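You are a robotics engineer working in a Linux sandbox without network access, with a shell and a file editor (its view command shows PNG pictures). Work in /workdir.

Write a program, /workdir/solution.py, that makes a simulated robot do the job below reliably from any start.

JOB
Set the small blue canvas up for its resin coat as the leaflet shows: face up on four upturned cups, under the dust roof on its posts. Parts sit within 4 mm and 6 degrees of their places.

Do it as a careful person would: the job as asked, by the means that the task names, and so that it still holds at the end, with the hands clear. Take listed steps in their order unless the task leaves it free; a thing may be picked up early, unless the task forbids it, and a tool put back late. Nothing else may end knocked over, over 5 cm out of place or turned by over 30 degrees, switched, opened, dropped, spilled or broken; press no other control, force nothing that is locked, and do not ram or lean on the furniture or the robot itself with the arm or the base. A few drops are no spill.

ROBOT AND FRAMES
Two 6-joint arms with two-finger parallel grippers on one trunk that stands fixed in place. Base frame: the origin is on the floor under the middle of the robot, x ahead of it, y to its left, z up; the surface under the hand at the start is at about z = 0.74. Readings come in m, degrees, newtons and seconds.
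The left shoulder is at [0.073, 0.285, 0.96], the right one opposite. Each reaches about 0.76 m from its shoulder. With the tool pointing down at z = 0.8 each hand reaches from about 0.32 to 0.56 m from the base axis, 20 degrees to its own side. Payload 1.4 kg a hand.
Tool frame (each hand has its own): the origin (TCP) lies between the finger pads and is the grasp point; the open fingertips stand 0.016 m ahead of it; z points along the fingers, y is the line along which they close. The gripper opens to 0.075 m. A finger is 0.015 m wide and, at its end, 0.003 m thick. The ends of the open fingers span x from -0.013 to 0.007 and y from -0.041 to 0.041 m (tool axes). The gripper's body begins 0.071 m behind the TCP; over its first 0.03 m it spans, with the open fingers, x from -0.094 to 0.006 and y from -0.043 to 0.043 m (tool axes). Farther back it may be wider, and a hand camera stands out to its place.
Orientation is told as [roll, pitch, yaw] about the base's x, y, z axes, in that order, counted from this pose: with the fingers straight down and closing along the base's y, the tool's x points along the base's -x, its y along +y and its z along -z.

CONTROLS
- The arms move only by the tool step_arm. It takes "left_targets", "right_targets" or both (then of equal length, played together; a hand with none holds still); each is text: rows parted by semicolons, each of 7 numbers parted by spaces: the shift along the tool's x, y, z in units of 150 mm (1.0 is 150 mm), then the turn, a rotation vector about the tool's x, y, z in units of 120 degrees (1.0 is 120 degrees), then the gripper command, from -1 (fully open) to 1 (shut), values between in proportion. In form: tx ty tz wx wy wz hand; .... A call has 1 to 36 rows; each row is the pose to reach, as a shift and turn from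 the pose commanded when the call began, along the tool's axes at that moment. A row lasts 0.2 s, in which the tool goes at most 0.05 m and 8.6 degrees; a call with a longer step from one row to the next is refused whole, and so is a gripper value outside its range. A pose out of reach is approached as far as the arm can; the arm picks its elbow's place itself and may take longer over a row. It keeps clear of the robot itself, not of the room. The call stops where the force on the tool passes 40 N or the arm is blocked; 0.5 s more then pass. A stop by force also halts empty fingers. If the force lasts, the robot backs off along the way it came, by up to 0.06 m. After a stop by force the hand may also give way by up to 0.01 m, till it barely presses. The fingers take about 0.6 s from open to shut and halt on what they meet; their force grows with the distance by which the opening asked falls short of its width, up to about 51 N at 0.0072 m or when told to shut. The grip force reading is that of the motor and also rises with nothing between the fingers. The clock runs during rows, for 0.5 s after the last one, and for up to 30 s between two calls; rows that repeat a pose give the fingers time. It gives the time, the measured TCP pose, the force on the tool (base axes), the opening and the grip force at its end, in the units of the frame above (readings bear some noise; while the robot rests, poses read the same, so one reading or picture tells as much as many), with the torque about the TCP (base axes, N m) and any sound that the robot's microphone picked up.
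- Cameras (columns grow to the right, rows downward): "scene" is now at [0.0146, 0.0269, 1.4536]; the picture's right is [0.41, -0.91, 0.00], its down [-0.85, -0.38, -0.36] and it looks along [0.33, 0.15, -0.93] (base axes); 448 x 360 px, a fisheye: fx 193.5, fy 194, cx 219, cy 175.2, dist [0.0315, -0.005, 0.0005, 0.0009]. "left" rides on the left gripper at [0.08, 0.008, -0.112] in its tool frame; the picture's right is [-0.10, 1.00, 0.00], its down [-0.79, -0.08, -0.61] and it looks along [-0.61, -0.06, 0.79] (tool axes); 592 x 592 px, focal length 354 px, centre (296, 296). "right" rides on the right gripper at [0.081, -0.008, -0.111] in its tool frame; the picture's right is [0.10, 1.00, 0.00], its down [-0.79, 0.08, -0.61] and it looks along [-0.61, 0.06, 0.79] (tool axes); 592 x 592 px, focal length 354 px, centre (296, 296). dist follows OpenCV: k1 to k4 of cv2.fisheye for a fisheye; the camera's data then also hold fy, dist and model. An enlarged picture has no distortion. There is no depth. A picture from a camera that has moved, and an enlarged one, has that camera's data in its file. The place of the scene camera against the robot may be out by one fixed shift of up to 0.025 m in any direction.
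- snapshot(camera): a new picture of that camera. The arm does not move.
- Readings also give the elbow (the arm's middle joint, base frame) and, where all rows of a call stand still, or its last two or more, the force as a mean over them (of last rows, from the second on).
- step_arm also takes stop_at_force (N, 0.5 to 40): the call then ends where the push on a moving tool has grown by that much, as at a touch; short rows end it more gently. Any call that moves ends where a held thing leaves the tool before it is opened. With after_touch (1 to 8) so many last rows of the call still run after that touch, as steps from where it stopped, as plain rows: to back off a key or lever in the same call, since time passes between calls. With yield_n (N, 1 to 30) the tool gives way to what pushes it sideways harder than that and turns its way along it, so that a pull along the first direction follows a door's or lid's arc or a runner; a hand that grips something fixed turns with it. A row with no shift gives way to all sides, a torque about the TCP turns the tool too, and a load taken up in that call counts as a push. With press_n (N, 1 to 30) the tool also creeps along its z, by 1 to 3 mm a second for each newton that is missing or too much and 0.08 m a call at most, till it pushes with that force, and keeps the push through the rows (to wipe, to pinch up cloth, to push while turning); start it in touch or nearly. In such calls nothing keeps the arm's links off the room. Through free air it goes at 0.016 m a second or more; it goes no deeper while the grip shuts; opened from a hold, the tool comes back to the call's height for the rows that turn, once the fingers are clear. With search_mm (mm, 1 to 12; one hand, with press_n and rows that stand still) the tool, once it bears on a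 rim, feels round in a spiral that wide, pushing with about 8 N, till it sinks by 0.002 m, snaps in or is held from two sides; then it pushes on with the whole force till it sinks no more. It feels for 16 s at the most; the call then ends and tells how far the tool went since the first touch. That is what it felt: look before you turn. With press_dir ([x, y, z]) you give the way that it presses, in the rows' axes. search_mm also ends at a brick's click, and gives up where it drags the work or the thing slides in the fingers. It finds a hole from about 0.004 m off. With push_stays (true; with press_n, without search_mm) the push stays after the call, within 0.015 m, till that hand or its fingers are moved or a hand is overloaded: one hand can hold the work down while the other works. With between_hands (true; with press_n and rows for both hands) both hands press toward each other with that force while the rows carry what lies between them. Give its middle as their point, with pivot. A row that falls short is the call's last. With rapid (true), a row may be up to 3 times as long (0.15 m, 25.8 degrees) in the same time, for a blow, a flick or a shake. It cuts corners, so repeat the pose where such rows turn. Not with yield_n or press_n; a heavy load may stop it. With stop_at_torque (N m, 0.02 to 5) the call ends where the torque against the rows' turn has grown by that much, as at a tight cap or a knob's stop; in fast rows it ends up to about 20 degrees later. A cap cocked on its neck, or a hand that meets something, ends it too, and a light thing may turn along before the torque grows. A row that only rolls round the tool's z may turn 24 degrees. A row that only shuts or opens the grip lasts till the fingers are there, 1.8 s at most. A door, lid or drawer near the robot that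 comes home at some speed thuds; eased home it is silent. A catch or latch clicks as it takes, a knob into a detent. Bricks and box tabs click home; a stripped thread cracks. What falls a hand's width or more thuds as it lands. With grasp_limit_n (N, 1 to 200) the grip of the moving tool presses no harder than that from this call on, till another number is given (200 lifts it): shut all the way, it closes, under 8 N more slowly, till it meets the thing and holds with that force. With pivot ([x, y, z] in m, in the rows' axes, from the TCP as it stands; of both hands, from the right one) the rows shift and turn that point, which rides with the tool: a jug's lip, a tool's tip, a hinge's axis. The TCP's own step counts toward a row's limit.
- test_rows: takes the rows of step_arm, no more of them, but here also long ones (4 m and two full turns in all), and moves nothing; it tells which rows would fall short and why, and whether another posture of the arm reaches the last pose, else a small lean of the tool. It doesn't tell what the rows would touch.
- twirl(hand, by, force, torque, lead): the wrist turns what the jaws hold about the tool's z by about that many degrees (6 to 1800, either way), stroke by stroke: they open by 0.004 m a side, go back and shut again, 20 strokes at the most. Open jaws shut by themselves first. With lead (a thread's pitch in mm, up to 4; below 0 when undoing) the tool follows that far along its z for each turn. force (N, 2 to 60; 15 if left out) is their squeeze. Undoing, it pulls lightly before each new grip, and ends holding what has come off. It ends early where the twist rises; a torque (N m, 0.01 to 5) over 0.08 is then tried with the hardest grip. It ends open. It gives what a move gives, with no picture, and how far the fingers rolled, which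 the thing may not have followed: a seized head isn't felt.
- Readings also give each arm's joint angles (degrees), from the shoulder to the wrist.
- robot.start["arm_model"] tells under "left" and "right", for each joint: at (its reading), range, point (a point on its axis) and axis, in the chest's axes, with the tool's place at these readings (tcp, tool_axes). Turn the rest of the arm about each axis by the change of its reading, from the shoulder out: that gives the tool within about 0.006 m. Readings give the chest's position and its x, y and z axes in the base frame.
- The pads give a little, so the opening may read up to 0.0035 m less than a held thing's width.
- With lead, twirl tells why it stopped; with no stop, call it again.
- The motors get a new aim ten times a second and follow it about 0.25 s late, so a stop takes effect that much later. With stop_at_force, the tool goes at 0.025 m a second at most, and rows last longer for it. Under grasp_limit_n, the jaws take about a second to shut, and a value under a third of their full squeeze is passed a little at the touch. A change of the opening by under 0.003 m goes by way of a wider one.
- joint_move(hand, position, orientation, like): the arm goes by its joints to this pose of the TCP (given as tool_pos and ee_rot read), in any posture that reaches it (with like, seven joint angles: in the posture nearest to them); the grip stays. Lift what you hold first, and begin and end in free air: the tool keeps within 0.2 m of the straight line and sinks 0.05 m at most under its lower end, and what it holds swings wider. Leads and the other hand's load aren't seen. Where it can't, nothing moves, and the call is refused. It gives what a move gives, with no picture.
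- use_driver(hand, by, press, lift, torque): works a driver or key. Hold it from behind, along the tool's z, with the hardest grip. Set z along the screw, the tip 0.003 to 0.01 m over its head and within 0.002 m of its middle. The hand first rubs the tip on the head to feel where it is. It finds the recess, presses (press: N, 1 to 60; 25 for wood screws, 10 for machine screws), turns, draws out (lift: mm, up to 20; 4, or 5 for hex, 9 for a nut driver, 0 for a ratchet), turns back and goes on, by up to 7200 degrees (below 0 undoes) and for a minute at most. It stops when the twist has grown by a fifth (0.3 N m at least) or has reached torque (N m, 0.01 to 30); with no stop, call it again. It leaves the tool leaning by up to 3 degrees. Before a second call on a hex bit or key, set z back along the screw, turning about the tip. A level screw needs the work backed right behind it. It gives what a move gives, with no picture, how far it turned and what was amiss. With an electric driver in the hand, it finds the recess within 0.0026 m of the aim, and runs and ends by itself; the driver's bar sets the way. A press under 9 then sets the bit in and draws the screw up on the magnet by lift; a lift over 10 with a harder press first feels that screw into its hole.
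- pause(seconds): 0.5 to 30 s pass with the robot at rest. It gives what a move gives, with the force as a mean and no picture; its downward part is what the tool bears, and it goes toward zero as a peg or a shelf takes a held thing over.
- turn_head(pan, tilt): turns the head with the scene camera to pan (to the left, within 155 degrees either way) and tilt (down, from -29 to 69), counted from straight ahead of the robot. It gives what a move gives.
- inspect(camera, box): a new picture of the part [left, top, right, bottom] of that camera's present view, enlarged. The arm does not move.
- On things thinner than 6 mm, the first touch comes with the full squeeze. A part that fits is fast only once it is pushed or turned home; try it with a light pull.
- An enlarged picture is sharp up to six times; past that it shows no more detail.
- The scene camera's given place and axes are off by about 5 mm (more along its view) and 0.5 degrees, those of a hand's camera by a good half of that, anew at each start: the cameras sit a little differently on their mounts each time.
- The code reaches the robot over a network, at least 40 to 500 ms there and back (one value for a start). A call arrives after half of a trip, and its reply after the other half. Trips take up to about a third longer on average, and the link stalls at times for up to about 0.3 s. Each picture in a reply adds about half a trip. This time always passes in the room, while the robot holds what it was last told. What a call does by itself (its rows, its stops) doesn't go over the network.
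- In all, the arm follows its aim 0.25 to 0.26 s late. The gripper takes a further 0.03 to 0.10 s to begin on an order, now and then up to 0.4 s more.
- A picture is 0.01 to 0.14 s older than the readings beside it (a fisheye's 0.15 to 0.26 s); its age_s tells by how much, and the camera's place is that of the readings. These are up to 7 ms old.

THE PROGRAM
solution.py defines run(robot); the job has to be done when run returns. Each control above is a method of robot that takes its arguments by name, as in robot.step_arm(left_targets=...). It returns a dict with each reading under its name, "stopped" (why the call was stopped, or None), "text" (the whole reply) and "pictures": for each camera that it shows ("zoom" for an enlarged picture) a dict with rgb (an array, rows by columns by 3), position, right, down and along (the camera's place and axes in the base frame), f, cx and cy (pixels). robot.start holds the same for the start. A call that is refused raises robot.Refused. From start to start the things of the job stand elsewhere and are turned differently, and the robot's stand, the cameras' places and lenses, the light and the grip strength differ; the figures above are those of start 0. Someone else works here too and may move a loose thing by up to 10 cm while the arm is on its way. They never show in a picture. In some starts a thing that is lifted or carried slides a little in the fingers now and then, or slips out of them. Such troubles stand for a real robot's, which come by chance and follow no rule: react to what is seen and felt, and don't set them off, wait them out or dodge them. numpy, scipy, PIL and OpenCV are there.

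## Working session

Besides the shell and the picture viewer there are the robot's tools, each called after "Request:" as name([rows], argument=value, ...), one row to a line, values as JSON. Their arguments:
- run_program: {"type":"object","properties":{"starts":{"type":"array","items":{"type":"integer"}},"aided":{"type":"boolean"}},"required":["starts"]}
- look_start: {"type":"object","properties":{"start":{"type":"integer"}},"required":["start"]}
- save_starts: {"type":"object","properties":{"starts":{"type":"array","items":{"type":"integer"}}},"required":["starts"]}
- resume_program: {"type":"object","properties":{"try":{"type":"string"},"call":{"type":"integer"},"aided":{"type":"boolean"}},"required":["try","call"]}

Start 0 reads:
time_s: 0.0
left_tool_pos: [0.2754, 0.0006, 0.9563]
left_ee_rot: [-0.4, -0.9, -0.4]
left_force: [0.6, 0.0, 0.5]
left_wrist_torque: [-0.02, 0.01, 0.01]
left_grip_width: 0.0751
left_finger_force: 0.1
left_joint angles: [49.3, 27.1, 0.0, 76.2, 75.8, 90.5, 48.9]
left_elbow: [0.1493, 0.1916, 1.1968]
right_tool_pos: [0.2154, -0.6114, 0.9565]
right_ee_rot: [-1.3, 0.5, -0.2]
right_force: [-0.4, -0.3, 0.4]
right_wrist_torque: [-0.01, 0.02, 0.0]
right_grip_width: 0.0749
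right_finger_force: 0.1
right_joint angles: [-56.8, 20.9, 0.0, 85.2, 73.1, 91.2, -56.6]
right_elbow: [0.1214, -0.3927, 1.2065]
chest position: [0.0001, -0.0001, 0.96]
chest axes: [[1.0, -0.0004, 0.0], [0.0004, 1.0, 0.0], [0.0, 0.0, 1.0]]
head pan, tilt: [24.0, 68.8]
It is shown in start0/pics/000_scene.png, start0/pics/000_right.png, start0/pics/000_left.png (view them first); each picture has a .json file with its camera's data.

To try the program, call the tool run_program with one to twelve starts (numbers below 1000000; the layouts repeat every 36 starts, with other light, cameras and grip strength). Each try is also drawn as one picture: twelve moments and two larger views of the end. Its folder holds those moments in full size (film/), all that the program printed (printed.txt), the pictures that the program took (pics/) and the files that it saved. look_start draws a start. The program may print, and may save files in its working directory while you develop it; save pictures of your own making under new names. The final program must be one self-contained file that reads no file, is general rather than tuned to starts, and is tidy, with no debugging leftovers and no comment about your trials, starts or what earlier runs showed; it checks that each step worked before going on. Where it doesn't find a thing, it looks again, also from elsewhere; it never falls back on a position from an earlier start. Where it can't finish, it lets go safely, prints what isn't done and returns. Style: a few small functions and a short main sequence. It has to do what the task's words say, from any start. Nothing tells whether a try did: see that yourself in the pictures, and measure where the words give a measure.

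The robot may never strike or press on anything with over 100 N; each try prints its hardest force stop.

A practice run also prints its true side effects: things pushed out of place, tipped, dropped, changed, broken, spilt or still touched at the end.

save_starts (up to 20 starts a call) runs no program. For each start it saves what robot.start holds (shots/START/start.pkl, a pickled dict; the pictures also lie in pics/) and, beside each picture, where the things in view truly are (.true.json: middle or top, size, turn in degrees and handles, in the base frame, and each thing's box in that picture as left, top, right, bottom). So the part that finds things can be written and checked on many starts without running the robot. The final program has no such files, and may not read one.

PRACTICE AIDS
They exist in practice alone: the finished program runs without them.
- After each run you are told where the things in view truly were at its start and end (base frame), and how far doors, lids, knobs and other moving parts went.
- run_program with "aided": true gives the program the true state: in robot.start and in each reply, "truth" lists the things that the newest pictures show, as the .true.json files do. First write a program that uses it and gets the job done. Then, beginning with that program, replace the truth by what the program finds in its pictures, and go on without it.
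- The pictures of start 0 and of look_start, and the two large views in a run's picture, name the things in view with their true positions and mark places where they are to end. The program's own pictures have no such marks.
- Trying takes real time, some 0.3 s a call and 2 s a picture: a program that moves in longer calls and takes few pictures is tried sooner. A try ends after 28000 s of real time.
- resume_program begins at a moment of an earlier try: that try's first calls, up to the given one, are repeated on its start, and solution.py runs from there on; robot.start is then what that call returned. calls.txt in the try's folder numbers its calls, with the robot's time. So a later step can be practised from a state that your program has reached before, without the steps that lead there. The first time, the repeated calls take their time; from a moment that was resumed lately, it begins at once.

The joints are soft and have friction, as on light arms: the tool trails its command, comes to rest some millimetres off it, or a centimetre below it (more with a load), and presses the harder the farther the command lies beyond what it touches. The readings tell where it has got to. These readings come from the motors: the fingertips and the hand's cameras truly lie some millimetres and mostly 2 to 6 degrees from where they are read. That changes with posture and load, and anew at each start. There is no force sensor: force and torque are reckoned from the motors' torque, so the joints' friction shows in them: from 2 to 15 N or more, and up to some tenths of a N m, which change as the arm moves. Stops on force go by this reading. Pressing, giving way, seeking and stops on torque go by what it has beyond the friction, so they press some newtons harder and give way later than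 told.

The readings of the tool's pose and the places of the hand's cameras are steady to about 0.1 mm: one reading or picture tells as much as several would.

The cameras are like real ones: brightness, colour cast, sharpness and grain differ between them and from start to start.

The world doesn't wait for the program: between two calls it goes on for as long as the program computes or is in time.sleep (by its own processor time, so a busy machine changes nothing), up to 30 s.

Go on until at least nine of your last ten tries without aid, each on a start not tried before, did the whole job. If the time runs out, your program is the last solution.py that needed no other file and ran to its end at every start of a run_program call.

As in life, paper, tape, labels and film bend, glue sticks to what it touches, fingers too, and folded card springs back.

```bash
cd /workdir; ls -laR . | head -50; cat start0/pics/*.json; nproc; python3 -V
```

```text
.:
total 16
drwxr-xr-x  4 agent agent 4096 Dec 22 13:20 .
drwxr-xr-x 22 root  root  4096 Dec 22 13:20 ..
drwxr-xr-x  2 agent agent 4096 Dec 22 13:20 pics
drwxr-xr-x  3 agent agent 4096 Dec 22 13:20 start0

./pics:
total 8
drwxr-xr-x 2 agent agent 4096 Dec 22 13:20 .
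drwxr-xr-x 4 agent agent 4096 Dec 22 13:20 ..

./start0:
total 12
drwxr-xr-x 3 agent agent 4096 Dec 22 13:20 .
drwxr-xr-x 4 agent agent 4096 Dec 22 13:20 ..
drwxr-xr-x 2 agent agent 4096 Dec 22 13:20 pics

./start0/pics:
total 1056
drwxr-xr-x 2 agent agent   4096 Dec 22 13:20 .
drwxr-xr-x 3 agent agent   4096 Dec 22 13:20 ..
-rw-r--r-- 1 agent agent    200 Jan  1  1970 000_left.json
-rw-r--r-- 1 agent agent 412394 Jan  1  1970 000_left.png
-rw-r--r-- 1 agent agent    199 Jan  1  1970 000_right.json
-rw-r--r-- 1 agent agent 410633 Jan  1  1970 000_right.png
-rw-r--r-- 1 agent agent    270 Jan  1  1970 000_scene.json
-rw-r--r-- 1 agent agent 230426 Jan  1  1970 000_scene.png
{"position": [0.1936, 0.0093, 1.0668], "right": [0.1049, 0.9945, -0.0047], "down": [0.7762, -0.0789, 0.6256], "along": [0.6217, -0.0692, -0.7802], "f": 354.5, "cx": 296.0, "cy": 296.0, "age_s": 0.035}{"position": [0.1351, -0.616, 1.0677], "right": [-0.0943, 0.9953, -0.0217], "down": [0.7926, 0.0883, 0.6033], "along": [0.6024, 0.0398, -0.7972], "f": 354.5, "cx": 296.0, "cy": 296.0, "age_s": 0.047}{"position": [0.0146, 0.0269, 1.4536], "right": [0.4056, -0.9141, 0.0], "down": [-0.8519, -0.378, -0.3624], "along": [0.3312, 0.147, -0.932], "f": 193.5, "cx": 219.0, "cy": 175.2, "fy": 194.0, "dist": [0.0315, -0.005, 0.0005, 0.0009], "model": "fisheye", "age_s": 0.194}2
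Python 3.13.15
```

View /workdir/start0/pics/000_scene.png

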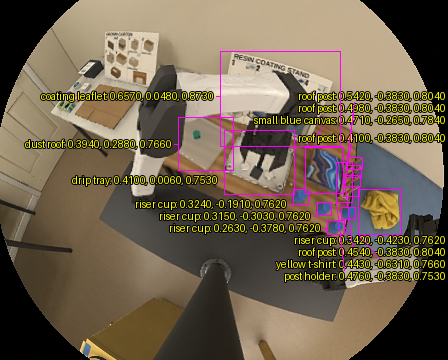

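View /workdir/start0/pics/000_left.png

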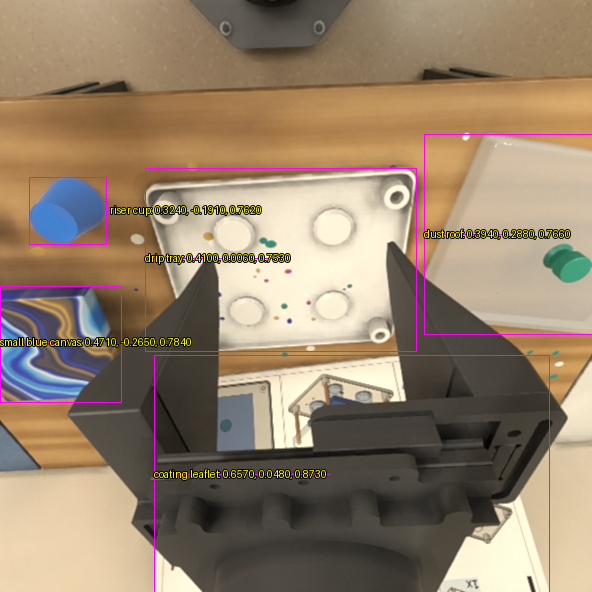

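View /workdir/start0/pics/000_right.png

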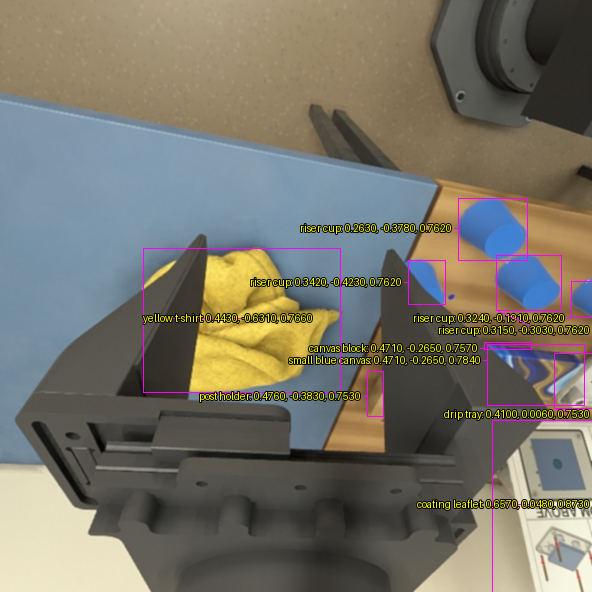

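Request:
save_starts(starts=[0,1,2,3,4,5,6,7,8,9,10,11,12,13,14,15,16,17])

```text
shots/0: start.pkl, pics/000_scene.true.json, pics/000_right.true.json, pics/000_left.true.json
shots/1: start.pkl, pics/000_scene.true.json, pics/000_right.true.json, pics/000_left.true.json
shots/2: start.pkl, pics/000_scene.true.json, pics/000_right.true.json, pics/000_left.true.json
shots/3: start.pkl, pics/000_scene.true.json, pics/000_right.true.json, pics/000_left.true.json
shots/4: start.pkl, pics/000_scene.true.json, pics/000_right.true.json, pics/000_left.true.json
shots/5: start.pkl, pics/000_scene.true.json, pics/000_right.true.json, pics/000_left.true.json
shots/6: start.pkl, pics/000_scene.true.json, pics/000_right.true.json, pics/000_left.true.json
shots/7: start.pkl, pics/000_scene.true.json, pics/000_right.true.json, pics/000_left.true.json
shots/8: start.pkl, pics/000_scene.true.json, pics/000_right.true.json, pics/000_left.true.json
shots/9: start.pkl, pics/000_scene.true.json, pics/000_right.true.json, pics/000_left.true.json
shots/10: start.pkl, pics/000_scene.true.json, pics/000_right.true.json, pics/000_left.true.json
shots/11: start.pkl, pics/000_scene.true.json, pics/000_right.true.json, pics/000_left.true.json
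shots/12: start.pkl, pics/000_scene.true.json, pics/000_right.true.json, pics/000_left.true.json
shots/13: start.pkl, pics/000_scene.true.json, pics/000_right.true.json, pics/000_left.true.json
shots/14: start.pkl, pics/000_scene.true.json, pics/000_right.true.json, pics/000_left.true.json
shots/15: start.pkl, pics/000_scene.true.json, pics/000_right.true.json, pics/000_left.true.json
shots/16: start.pkl, pics/000_scene.true.json, pics/000_right.true.json, pics/000_left.true.json
shots/17: start.pkl, pics/000_scene.true.json, pics/000_right.true.json, pics/000_left.true.json
```

Request:
look_start(start=1)

```text
time_s: 0.0
left_tool_pos: [0.272, -0.0244, 0.9582]
left_ee_rot: [-1.1, -0.2, -0.4]
left_force: [-0.3, 0.5, -0.5]
left_wrist_torque: [-0.01, 0.01, 0.0]
left_grip_width: 0.0749
left_finger_force: 0.1
left_joint angles: [51.5, 31.4, 0.0, 69.4, 78.2, 89.4, 51.1]
left_elbow: [0.1587, 0.1758, 1.1848]
right_tool_pos: [0.1575, -0.5369, 0.9857]
right_ee_rot: [-0.1, 0.2, -0.3]
right_force: [-0.6, 0.8, 0.3]
right_wrist_torque: [0.03, -0.05, 0.02]
right_grip_width: 0.0749
right_finger_force: 0.0
right_joint angles: [-59.1, 0.9, 0.0, 102.5, 76.7, 90.2, -58.8]
right_elbow: [0.0727, -0.3214, 1.2248]
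chest position: [-0.0, -0.0, 0.96]
chest axes: [[1.0, 0.0, 0.0], [0.0, 1.0, 0.0], [0.0, 0.0, 1.0]]
head pan, tilt: [-24.3, 68.8]
pictures: runs/002_start1/pics/000_scene.png, runs/002_start1/pics/000_right.png, runs/002_start1/pics/000_left.png
```

```bash
cd /workdir; ls -R shots/0; cat shots/0/pics/000_scene.true.json; echo; python3 -c "
import pickle
d=pickle.load(open('shots/0/start.pkl','rb'))
for k,v in d.items():
    if k=='pictures':
        for c,p in v.items(): print(c,{a:(b if a!='rgb' else b.shape) for a,b in p.items()})
    else: print(k,v)
"
```

```text
shots/0:
pics
start.pkl

shots/0/pics:
000_left.json
000_left.png
000_left.true.json
000_right.json
000_right.png
000_right.true.json
000_scene.json
000_scene.png
000_scene.true.json
{"time_s": 0.0, "things": [{"name": "drip tray", "centre": [0.41, 0.006, 0.753], "size": [0.25, 0.21, 0.026], "yaw": -89.0, "tilt": 0, "foot_top_z": [0.74, 0.766], "box": [224, 130, 294, 194]}, {"name": "riser cup", "centre": [0.324, -0.191, 0.762], "size": [0.051, 0.051, 0.045], "yaw": 137.0, "tilt": 0, "foot_top_z": [0.74, 0.785], "box": [293, 189, 308, 204]}, {"name": "riser cup", "centre": [0.315, -0.303, 0.762], "size": [0.051, 0.051, 0.045], "yaw": -92.0, "tilt": 0, "foot_top_z": [0.74, 0.785], "box": [317, 202, 331, 215]}, {"name": "riser cup", "centre": [0.263, -0.378, 0.762], "size": [0.051, 0.051, 0.045], "yaw": -162.0, "tilt": 0, "foot_top_z": [0.74, 0.785], "box": [327, 220, 344, 234]}, {"name": "riser cup", "centre": [0.342, -0.423, 0.762], "size": [0.051, 0.051, 0.045], "yaw": -107.0, "tilt": 0, "foot_top_z": [0.74, 0.785], "box": [341, 207, 355, 219]}, {"name": "small blue canvas", "centre": [0.471, -0.265, 0.784], "size": [0.15, 0.15, 0.018], "yaw": -90.0, "tilt": 0, "foot_top_z": [0.775, 0.793], "box": [305, 147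, 343, 193]}, {"name": "roof post", "centre": [0.41, -0.383, 0.804], "size": [0.012, 0.012, 0.12], "yaw": -90.0, "tilt": 0, "foot_top_z": [0.744, 0.864], "box": [343, 186, 359, 196]}, {"name": "roof post", "centre": [0.454, -0.383, 0.804], "size": [0.012, 0.012, 0.12], "yaw": -90.0, "tilt": 0, "foot_top_z": [0.744, 0.864], "box": [345, 175, 360, 186]}, {"name": "roof post", "centre": [0.498, -0.383, 0.804], "size": [0.012, 0.012, 0.12], "yaw": -90.0, "tilt": 0, "foot_top_z": [0.744, 0.864], "box": [346, 165, 361, 177]}, {"name": "roof post", "centre": [0.542, -0.383, 0.804], "size": [0.012, 0.012, 0.12], "yaw": -90.0, "tilt": 0, "foot_top_z": [0.744, 0.864], "box": [347, 157, 362, 169]}, {"name": "dust roof", "centre": [0.394, 0.288, 0.766], "size": [0.238, 0.198, 0.052], "yaw": 80.0, "tilt": 0, "foot_top_z": [0.74, 0.792], "box": [178, 117, 233, 170]}, {"name": "yellow t-shirt", "centre": [0.443, -0.631, 0.766], "corners": [[0.381, -0.71, 0.771], [0.542, -0.722, 0.747], [0.477, -0.522, 0.748], [0.332, -0.596, 0.745]], "top_z": 0.813, "own_corners": [[0.461, -0.639, 0.741], [0.427, -0.581, 0.741], [0.405, -0.544, 0.745], [0.509, -0.704, 0.741]], "lies_open": 0.24, "neck": [0.442, -0.516, 0.741], "box": [358, 189, 401, 234]}, {"name": "post holder", "centre": [0.476, -0.383, 0.753], "size": [0.044, 0.172, 0.026], "yaw": -90.0, "tilt": 0, "foot_top_z": [0.74, 0.766], "box": [336, 162, 352, 202]}, {"name": "canvas block", "centre": [0.471, -0.265, 0.757], "size": [0.1, 0.1, 0.035], "yaw": -90.0, "tilt": 0, "foot_top_z": [0.74, 0.775]}, {"name": "coating leaflet", "centre": [0.657, 0.048, 0.873], "size": [0.42, 0.193, 0.265], "yaw": -85.0, "tilt": 0, "foot_top_z": [0.74, 1.005], "box": [220, 51, 340, 146]}]}
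stopped None
text time_s: 0.0
left_tool_pos: [0.2754, 0.0006, 0.9563]
left_ee_rot: [-0.4, -0.9, -0.4]
left_force: [0.6, 0.0, 0.5]
left_wrist_torque: [-0.02, 0.01, 0.01]
left_grip_width: 0.0751
left_finger_force: 0.1
left_joint angles: [49.3, 27.1, 0.0, 76.2, 75.8, 90.5, 48.9]
left_elbow: [0.1493, 0.1916, 1.1968]
right_tool_pos: [0.2154, -0.6114, 0.9565]
right_ee_rot: [-1.3, 0.5, -0.2]
right_force: [-0.4, -0.3, 0.4]
right_wrist_torque: [-0.01, 0.02, 0.0]
right_grip_width: 0.0749
right_finger_force: 0.1
right_joint angles: [-56.8, 20.9, 0.0, 85.2, 73.1, 91.2, -56.6]
right_elbow: [0.1214, -0.3927, 1.2065]
chest position: [0.0001, -0.0001, 0.96]
chest axes: [[1.0, -0.0004, 0.0], [0.0004, 1.0, 0.0], [0.0, 0.0, 1.0]]
head pan, tilt: [24.0, 68.8]
time_s 0.0
left_tool_pos [0.2754, 0.0006, 0.9563]
left_ee_rot [-0.4, -0.9, -0.4]
left_force [0.6, 0.0, 0.5]
left_wrist_torque [-0.02, 0.01, 0.01]
left_grip_width 0.0751
left_finger_force 0.1
left_joint angles [49.3, 27.1, 0.0, 76.2, 75.8, 90.5, 48.9]
left_elbow [0.1493, 0.1916, 1.1968]
right_tool_pos [0.2154, -0.6114, 0.9565]
right_ee_rot [-1.3, 0.5, -0.2]
right_force [-0.4, -0.3, 0.4]
right_wrist_torque [-0.01, 0.02, 0.0]
right_grip_width 0.0749
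right_finger_force 0.1
right_joint angles [-56.8, 20.9, 0.0, 85.2, 73.1, 91.2, -56.6]
right_elbow [0.1214, -0.3927, 1.2065]
chest position [0.0001, -0.0001, 0.96]
chest axes [[1.0, -0.0004, 0.0], [0.0004, 1.0, 0.0], [0.0, 0.0, 1.0]]
head pan, tilt [24.0, 68.8]
scene {'position': array([0.0146, 0.0269, 1.4536]), 'right': array([ 0.4056, -0.9141,  0.    ]), 'down': array([-0.8519, -0.378 , -0.3624]), 'along': array([ 0.3312,  0.147 , -0.932 ]), 'f': 193.5, 'cx': 219.0, 'cy': 175.2, 'fy': 194.0, 'dist': array([ 0.0315, -0.005 ,  0.0005,  0.0009]), 'model': 'fisheye', 'age_s': 0.194, 'rgb': (360, 448, 3)}
right {'position': array([ 0.1351, -0.616 ,  1.0677]), 'right': array([-0.0943,  0.9953, -0.0217]), 'down': array([0.7926, 0.0883, 0.6033]), 'along': array([ 0.6024,  0.0398, -0.7972]), 'f': 354.5, 'cx': 296.0, 'cy': 296.0, 'age_s': 0.047, 'rgb': (592, 592, 3)}
left {'position': array([0.1936, 0.0093, 1.0668]), 'right': array([ 0.1049,  0.9945, -0.0047]), 'down': array([ 0.7762, -0.0789,  0.6256]), 'along': array([ 0.6217, -0.0692, -0.7802]), 'f': 354.5, 'cx': 296.0, 'cy': 296.0, 'age_s': 0.035, 'rgb': (592, 592, 3)}
arm_model {'left': {'at': [49.33, 27.09, 0.0, 76.17, 75.85, 90.46, 48.92], 'range': [[-148.0, 173.0], [-88.0, 118.0], [0.0, 0.0], [2.0, 175.0], [-88.0, 88.0], [2.0, 178.0], [-118.0, 118.0]], 'point': [[0.06, 0.3, -0.0409], [0.073, 0.2848, 0.0], [0.073, 0.2848, 0.0], [0.1513, 0.1936, 0.235], [0.3157, 0.0023, 0.2373], [0.3422, -0.0285, 0.1639], [0.3171, 0.0012, 0.128]], 'axis': [[0.0, 0.0, -1.0], [0.7585, 0.6516, 0.0], [0.0, 0.0, 0.0], [0.7585, 0.6516, 0.0], [0.7585, 0.6516, 0.0], [0.6516, -0.7584, 0.0157], [-0.0163, 0.0067, 0.9998]], 'slides': [False, False, False, False, False, False, False], 'tcp': [0.2752, 0.0006, -0.0037], 'tool_axes': [[-0.9998, 0.0071, -0.0164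], [0.0072, 1.0, -0.0066], [0.0163, -0.0067, -0.9998]]}, 'right': {'at': [-56.78, 20.93, 0.0, 85.15, 73.09, 91.16, -56.6], 'range': [[-148.0, 173.0], [-88.0, 118.0], [0.0, 0.0], [2.0, 175.0], [-88.0, 88.0], [2.0, 178.0], [-118.0, 118.0]], 'point': [[0.06, -0.3, -0.0409], [0.071, -0.3167, 0.0], [0.071, -0.3167, 0.0], [0.1227, -0.3956, 0.2466], [0.2607, -0.6065, 0.2363], [0.2829, -0.6404, 0.1629], [0.261, -0.6082, 0.1271]], 'axis': [[0.0, 0.0, 1.0], [0.8366, 0.5479, 0.0], [0.0, 0.0, 0.0], [0.8366, 0.5479, 0.0], [0.8366, 0.5479, 0.0], [-0.5478, 0.8365, -0.0143], [-0.0091, -0.0231, -0.9997]], 'slides': [False, False, False, False, False, False, False], 'tcp': [0.2158, -0.6111, -0.0035], 'tool_axes': [[-1.0, 0.0033, 0.009], [0.0031, 0.9997, -0.0231], [-0.0091, -0.0231, -0.9997]]}}
```

Request:
save_starts(starts=[18,19,20,21,22,23])

```text
shots/18: start.pkl, pics/000_scene.true.json, pics/000_right.true.json, pics/000_left.true.json
shots/19: start.pkl, pics/000_scene.true.json, pics/000_right.true.json, pics/000_left.true.json
shots/20: start.pkl, pics/000_scene.true.json, pics/000_right.true.json, pics/000_left.true.json
shots/21: start.pkl, pics/000_scene.true.json, pics/000_right.true.json, pics/000_left.true.json
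shots/22: start.pkl, pics/000_scene.true.json, pics/000_right.true.json, pics/000_left.true.json
shots/23: start.pkl, pics/000_scene.true.json, pics/000_right.true.json, pics/000_left.true.json
```

```bash
cd /workdir; cat > dump.py <<'E'
import json,glob,pickle,sys
for s in range(24):
    th={}
    for c in ['scene','left','right']:
        for t in json.load(open(f'shots/{s}/pics/000_{c}.true.json'))['things']:
            th[(t['name'],tuple(t.get('centre',t.get('top',[]))))]=t
    d=pickle.load(open(f'shots/{s}/start.pkl','rb'))
    print('==',s,d['left_tool_pos'],d['right_tool_pos'],d['head pan, tilt'],d['chest position'])
    for (n,c),t in sorted(th.items()):
        print('  ',n,c,t.get('size'),t.get('yaw'),t.get('tilt') or '',t.get('handles',''))
E
python3 dump.py > dump.txt; head -150 dump.txt
```

```text
== 0 [0.2754, 0.0006, 0.9563] [0.2154, -0.6114, 0.9565] [24.0, 68.8] [0.0001, -0.0001, 0.96]
   canvas block (0.471, -0.265, 0.757) [0.1, 0.1, 0.035] -90.0  
   coating leaflet (0.657, 0.048, 0.873) [0.42, 0.193, 0.265] -85.0  
   drip tray (0.41, 0.006, 0.753) [0.25, 0.21, 0.026] -89.0  
   dust roof (0.394, 0.288, 0.766) [0.238, 0.198, 0.052] 80.0  
   post holder (0.476, -0.383, 0.753) [0.044, 0.172, 0.026] -90.0  
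   riser cup (0.263, -0.378, 0.762) [0.051, 0.051, 0.045] -162.0  
   riser cup (0.315, -0.303, 0.762) [0.051, 0.051, 0.045] -92.0  
   riser cup (0.324, -0.191, 0.762) [0.051, 0.051, 0.045] 137.0  
   riser cup (0.342, -0.423, 0.762) [0.051, 0.051, 0.045] -107.0  
   roof post (0.41, -0.383, 0.804) [0.012, 0.012, 0.12] -90.0  
   roof post (0.454, -0.383, 0.804) [0.012, 0.012, 0.12] -90.0  
   roof post (0.498, -0.383, 0.804) [0.012, 0.012, 0.12] -90.0  
   roof post (0.542, -0.383, 0.804) [0.012, 0.012, 0.12] -90.0  
   small blue canvas (0.471, -0.265, 0.784) [0.15, 0.15, 0.018] -90.0  
   yellow t-shirt (0.443, -0.631, 0.766) None None  
== 1 [0.272, -0.0244, 0.9582] [0.1575, -0.5369, 0.9857] [-24.3, 68.8] [-0.0, -0.0, 0.96]
   drip tray (0.519, -0.25, 0.753) [0.25, 0.21, 0.026] 91.0  
   dust roof (0.46, 0.044, 0.766) [0.238, 0.198, 0.052] -173.0  
   post holder (0.511, -0.588, 0.753) [0.044, 0.172, 0.026] -87.0  
   riser cup (0.352, -0.171, 0.762) [0.051, 0.051, 0.045] -71.0  
   riser cup (0.356, -0.571, 0.762) [0.051, 0.051, 0.045] 128.0  
   riser cup (0.428, -0.472, 0.762) [0.051, 0.051, 0.045] 14.0  
   roof post (0.445, -0.592, 0.804) [0.012, 0.012, 0.12] -87.0  
   roof post (0.489, -0.589, 0.804) [0.012, 0.012, 0.12] -87.0  
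   roof post (0.533, -0.587, 0.804) [0.012, 0.012, 0.12] -87.0  
   roof post (0.577, -0.584, 0.804) [0.012, 0.012, 0.12] -87.0  
   small blue canvas (0.578, -0.453, 0.784) [0.15, 0.15, 0.018] -96.0  
== 2 [0.2713, 0.0278, 0.9779] [0.2184, -0.5059, 1.0259] [13.6, 68.8] [-0.0001, 0.0, 0.96]
   canvas block (0.521, -0.204, 0.757) [0.1, 0.1, 0.035] -93.0  
   coating leaflet (0.677, 0.111, 0.873) [0.42, 0.193, 0.265] -90.0  
   drip tray (0.429, 0.034, 0.753) [0.25, 0.21, 0.026] -3.0  
   dust roof (0.422, 0.317, 0.766) [0.238, 0.198, 0.052] 167.0  
   post holder (0.497, -0.336, 0.753) [0.044, 0.172, 0.026] -90.0  
   riser cup (0.306, -0.259, 0.762) [0.051, 0.051, 0.045] -1.0  
   riser cup (0.31, -0.139, 0.762) [0.051, 0.051, 0.045] -91.0  
   riser cup (0.336, -0.333, 0.762) [0.051, 0.051, 0.045] -14.0  
   riser cup (0.384, -0.177, 0.762) [0.051, 0.051, 0.045] -114.0  
   roof post (0.431, -0.337, 0.804) [0.012, 0.012, 0.12] -90.0  
   roof post (0.475, -0.336, 0.804) [0.012, 0.012, 0.12] -90.0  
   roof post (0.519, -0.336, 0.804) [0.012, 0.012, 0.12] -90.0  
   roof post (0.563, -0.336, 0.804) [0.012, 0.012, 0.12] -90.0  
   small blue canvas (0.521, -0.204, 0.784) [0.15, 0.15, 0.018] -93.0  
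   yellow t-shirt (0.443, -0.581, 0.766) None None  
== 3 [0.2672, 0.0522, 0.9989] [0.2075, -0.517, 1.0094] [22.4, 68.8] [-0.0002, 0.0001, 0.96]
   drip tray (0.504, -0.033, 0.753) [0.25, 0.21, 0.026] -82.0  
   dust roof (0.472, 0.279, 0.766) [0.238, 0.198, 0.052] -172.0  
   riser cup (0.323, -0.139, 0.762) [0.051, 0.051, 0.045] -155.0  
   riser cup (0.34, -0.244, 0.762) [0.051, 0.051, 0.045] -108.0  
   riser cup (0.404, -0.378, 0.762) [0.051, 0.051, 0.045] 8.0  
   riser cup (0.419, -0.217, 0.762) [0.051, 0.051, 0.045] 5.0  
   roof post (0.488, -0.374, 0.804) [0.012, 0.012, 0.12] -90.0  
   roof post (0.532, -0.374, 0.804) [0.012, 0.012, 0.12] -90.0  
   roof post (0.576, -0.374, 0.804) [0.012, 0.012, 0.12] -90.0  
   roof post (0.62, -0.375, 0.804) [0.012, 0.012, 0.12] -90.0  
   small blue canvas (0.571, -0.257, 0.784) [0.15, 0.15, 0.018] -88.0  
   yellow t-shirt (0.493, -0.631, 0.766) None None  
== 4 [0.2711, 0.0201, 0.9874] [0.2992, -0.2582, 1.0176] [-3.6, 68.8] [0.0001, -0.0, 0.96]
   coating leaflet (0.64, 0.082, 0.873) [0.42, 0.193, 0.265] -87.0  
   drip tray (0.406, 0.05, 0.753) [0.25, 0.21, 0.026] -93.0  
   dust roof (0.375, 0.324, 0.766) [0.238, 0.198, 0.052] -13.0  
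   post holder (0.409, -0.316, 0.753) [0.044, 0.172, 0.026] -89.0  
   riser cup (0.237, -0.159, 0.762) [0.051, 0.051, 0.045] 74.0  
   riser cup (0.268, -0.337, 0.762) [0.051, 0.051, 0.045] 74.0  
   riser cup (0.276, -0.261, 0.762) [0.051, 0.051, 0.045] -90.0  
   riser cup (0.654, -0.334, 0.762) [0.051, 0.051, 0.045] -93.0  
   roof post (0.343, -0.317, 0.804) [0.012, 0.012, 0.12] -89.0  
   roof post (0.387, -0.316, 0.804) [0.012, 0.012, 0.12] -89.0  
   roof post (0.431, -0.315, 0.804) [0.012, 0.012, 0.12] -89.0  
   roof post (0.475, -0.314, 0.804) [0.012, 0.012, 0.12] -89.0  
   small blue canvas (0.427, -0.193, 0.784) [0.15, 0.15, 0.018] -94.0  
   yellow t-shirt (0.393, -0.581, 0.766) None None  
== 5 [0.2746, -0.0094, 0.9561] [0.1801, -0.5348, 0.9774] [7.1, 49.5] [0.0, -0.0, 0.9599]
   drip tray (0.485, -0.047, 0.753) [0.25, 0.21, 0.026] -96.0  
   dust roof (0.445, 0.219, 0.766) [0.238, 0.198, 0.052] -178.0  
   post holder (0.549, -0.441, 0.753) [0.044, 0.172, 0.026] -87.0  
   riser cup (0.314, -0.384, 0.762) [0.051, 0.051, 0.045] 129.0  
   riser cup (0.329, -0.258, 0.762) [0.051, 0.051, 0.045] -167.0  
   riser cup (0.411, -0.274, 0.762) [0.051, 0.051, 0.045] 176.0  
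   riser cup (0.417, -0.367, 0.762) [0.051, 0.051, 0.045] -6.0  
   roof post (0.483, -0.445, 0.804) [0.012, 0.012, 0.12] -87.0  
   roof post (0.527, -0.442, 0.804) [0.012, 0.012, 0.12] -87.0  
   roof post (0.571, -0.44, 0.804) [0.012, 0.012, 0.12] -87.0  
   roof post (0.615, -0.437, 0.804) [0.012, 0.012, 0.12] -87.0  
   small blue canvas (0.558, -0.31, 0.784) [0.15, 0.15, 0.018] -92.0  
   yellow t-shirt (0.493, -0.681, 0.766) None None  
== 6 [0.2668, 0.053, 1.0085] [0.2575, -0.5883, 0.9571] [14.8, 53.3] [-0.0, -0.0001, 0.9599]
   drip tray (0.507, -0.016, 0.753) [0.25, 0.21, 0.026] 90.0  
   dust roof (0.478, 0.296, 0.766) [0.238, 0.198, 0.052] -82.0  
   post holder (0.536, -0.374, 0.753) [0.044, 0.172, 0.026] -95.0  
   riser cup (0.335, -0.151, 0.762) [0.051, 0.051, 0.045] -80.0  
   riser cup (0.343, -0.385, 0.762) [0.051, 0.051, 0.045] 150.0  
   riser cup (0.356, -0.273, 0.762) [0.051, 0.051, 0.045] -87.0  
   roof post (0.47, -0.367, 0.804) [0.012, 0.012, 0.12] -95.0  
   roof post (0.514, -0.372, 0.804) [0.012, 0.012, 0.12] -95.0  
   roof post (0.558, -0.376, 0.804) [0.012, 0.012, 0.12] -95.0  
   roof post (0.601, -0.38, 0.804) [0.012, 0.012, 0.12] -95.0  
   small blue canvas (0.556, -0.245, 0.784) [0.15, 0.15, 0.018] -90.0  
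   yellow t-shirt (0.493, -0.631, 0.766) None None  
== 7 [0.2676, 0.049, 0.9563] [0.2639, -0.5852, 0.9576] [-16.8, 68.8] [-0.0002, 0.0001, 0.96]
   canvas block (0.486, -0.157, 0.757) [0.1, 0.1, 0.035] -76.0  
   coating leaflet (0.697, 0.068, 0.873) [0.42, 0.193, 0.265] -89.0  
   drip tray (0.43, 0.093, 0.753) [0.25, 0.21, 0.026] -91.0  
   dust roof (0.425, 0.351, 0.766) [0.238, 0.198, 0.052] -175.0  
   post holder (0.512, -0.321, 0.753) [0.044, 0.172, 0.026] -76.0  
   riser cup (0.273, -0.262, 0.762) [0.051, 0.051, 0.045] -160.0  
   riser cup (0.281, -0.153, 0.762) [0.051, 0.051, 0.045] -103.0  
   riser cup (0.315, -0.379, 0.762) [0.051, 0.051, 0.045] -173.0  
   riser cup (0.348, -0.247, 0.762) [0.051, 0.051, 0.045] -179.0  
   roof post (0.448, -0.337, 0.804) [0.012, 0.012, 0.12] -76.0  
   roof post (0.491, -0.326, 0.804) [0.012, 0.012, 0.12] -76.0  
   roof post (0.534, -0.315, 0.804) [0.012, 0.012, 0.12] -76.0  
   roof post (0.576, -0.304, 0.804) [0.012, 0.012, 0.12] -76.0  
   small blue canvas (0.486, -0.157, 0.784) [0.15, 0.15, 0.018] -76.0  
   yellow t-shirt (0.443, -0.581, 0.766) None None  
== 8 [0.2702, -0.0365, 0.9585] [0.3457, -0.3952, 0.9556] [7.2, 68.8] [-0.0001, -0.0, 0.96]
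   canvas block (0.544, -0.353, 0.757) [0.1, 0.1, 0.035] -86.0  
   drip tray (0.473, -0.119, 0.753) [0.25, 0.21, 0.026] 88.0  
   dust roof (0.449, 0.187, 0.766) [0.238, 0.198, 0.052] -170.0  
   post holder (0.577, -0.487, 0.753) [0.044, 0.172, 0.026] -94.0  
   riser cup (0.331, -0.403, 0.762) [0.051, 0.051, 0.045] -4.0  
   riser cup (0.359, -0.294, 0.762) [0.051, 0.051, 0.045] 95.0  
   riser cup (0.405, -0.406, 0.762) [0.051, 0.051, 0.045] 99.0  
   riser cup (0.715, -0.324, 0.762) [0.051, 0.051, 0.045] 6.0  
   roof post (0.512, -0.482, 0.804) [0.012, 0.012, 0.12] -94.0  
   roof post (0.556, -0.485, 0.804) [0.012, 0.012, 0.12] -94.0  
   roof post (0.599, -0.489, 0.804) [0.012, 0.012, 0.12] -94.0  
   roof post (0.643, -0.492, 0.804) [0.012, 0.012, 0.12] -94.0  
   small blue canvas (0.544, -0.353, 0.784) [0.15, 0.15, 0.018] -86.0  
   yellow t-shirt (0.493, -0.731, 0.766) None None  
== 9 [0.3172, 0.0971, 0.9552] [0.2233, -0.502, 1.0244] [22.5, 68.8] [0.0002, 0.0001, 0.96]
   canvas block (0.492, -0.204, 0.757) [0.1, 0.1, 0.035] -88.0  
   coating leaflet (0.661, 0.128, 0.873) [0.42, 0.193, 0.265] -92.0  
   drip tray (0.416, 0.063, 0.753) [0.25, 0.21, 0.026] -88.0  
   dust roof (0.436, 0.33, 0.766) [0.238, 0.198, 0.052] -90.0  
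   post holder (0.507, -0.334, 0.753) [0.044, 0.172, 0.026] -85.0  
   riser cup (0.276, -0.121, 0.762) [0.051, 0.051, 0.045] 163.0  
   riser cup (0.324, -0.33, 0.762) [0.051, 0.051, 0.045] 13.0  
   riser cup (0.35, -0.241, 0.762) [0.051, 0.051, 0.045] 80.0  
   riser cup (0.351, -0.155, 0.762) [0.051, 0.051, 0.045] 178.0  
   roof post (0.442, -0.34, 0.804) [0.012, 0.012, 0.12] -85.0  
   roof post (0.485, -0.336, 0.804) [0.012, 0.012, 0.12] -85.0  
   roof post (0.529, -0.332, 0.804) [0.012, 0.012, 0.12] -85.0  
   roof post (0.573, -0.328, 0.804) [0.012, 0.012, 0.12] -85.0  
   small blue canvas (0.492, -0.204, 0.784) [0.15, 0.15, 0.018] -88.0  
   yellow t-shirt (0.443, -0.581, 0.766) None None  
== 10 [0.2757, -0.001, 0.9568] [0.1974, -0.5188, 1.0144] [-9.4, 68.8] [-0.0001, 0.0001, 0.9601]
   drip tray (0.484, -0.026, 0.753) [0.25, 0.21, 0.026] -84.0  
   dust roof (0.483, 0.263, 0.766) [0.238, 0.198, 0.052] 166.0  
   post holder (0.526, -0.383, 0.753) [0.044, 0.172, 0.026] -90.0  
```

```bash
cd /workdir; python3 -c "
from PIL import Image
W=Image.new('RGB',(448*4,360*3))
for s in range(12):
    W.paste(Image.open(f'shots/{s}/pics/000_scene.png'),(448*(s%4),360*(s//4)))
W.save('pics/m.png')"
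```

```text
(no output)
```

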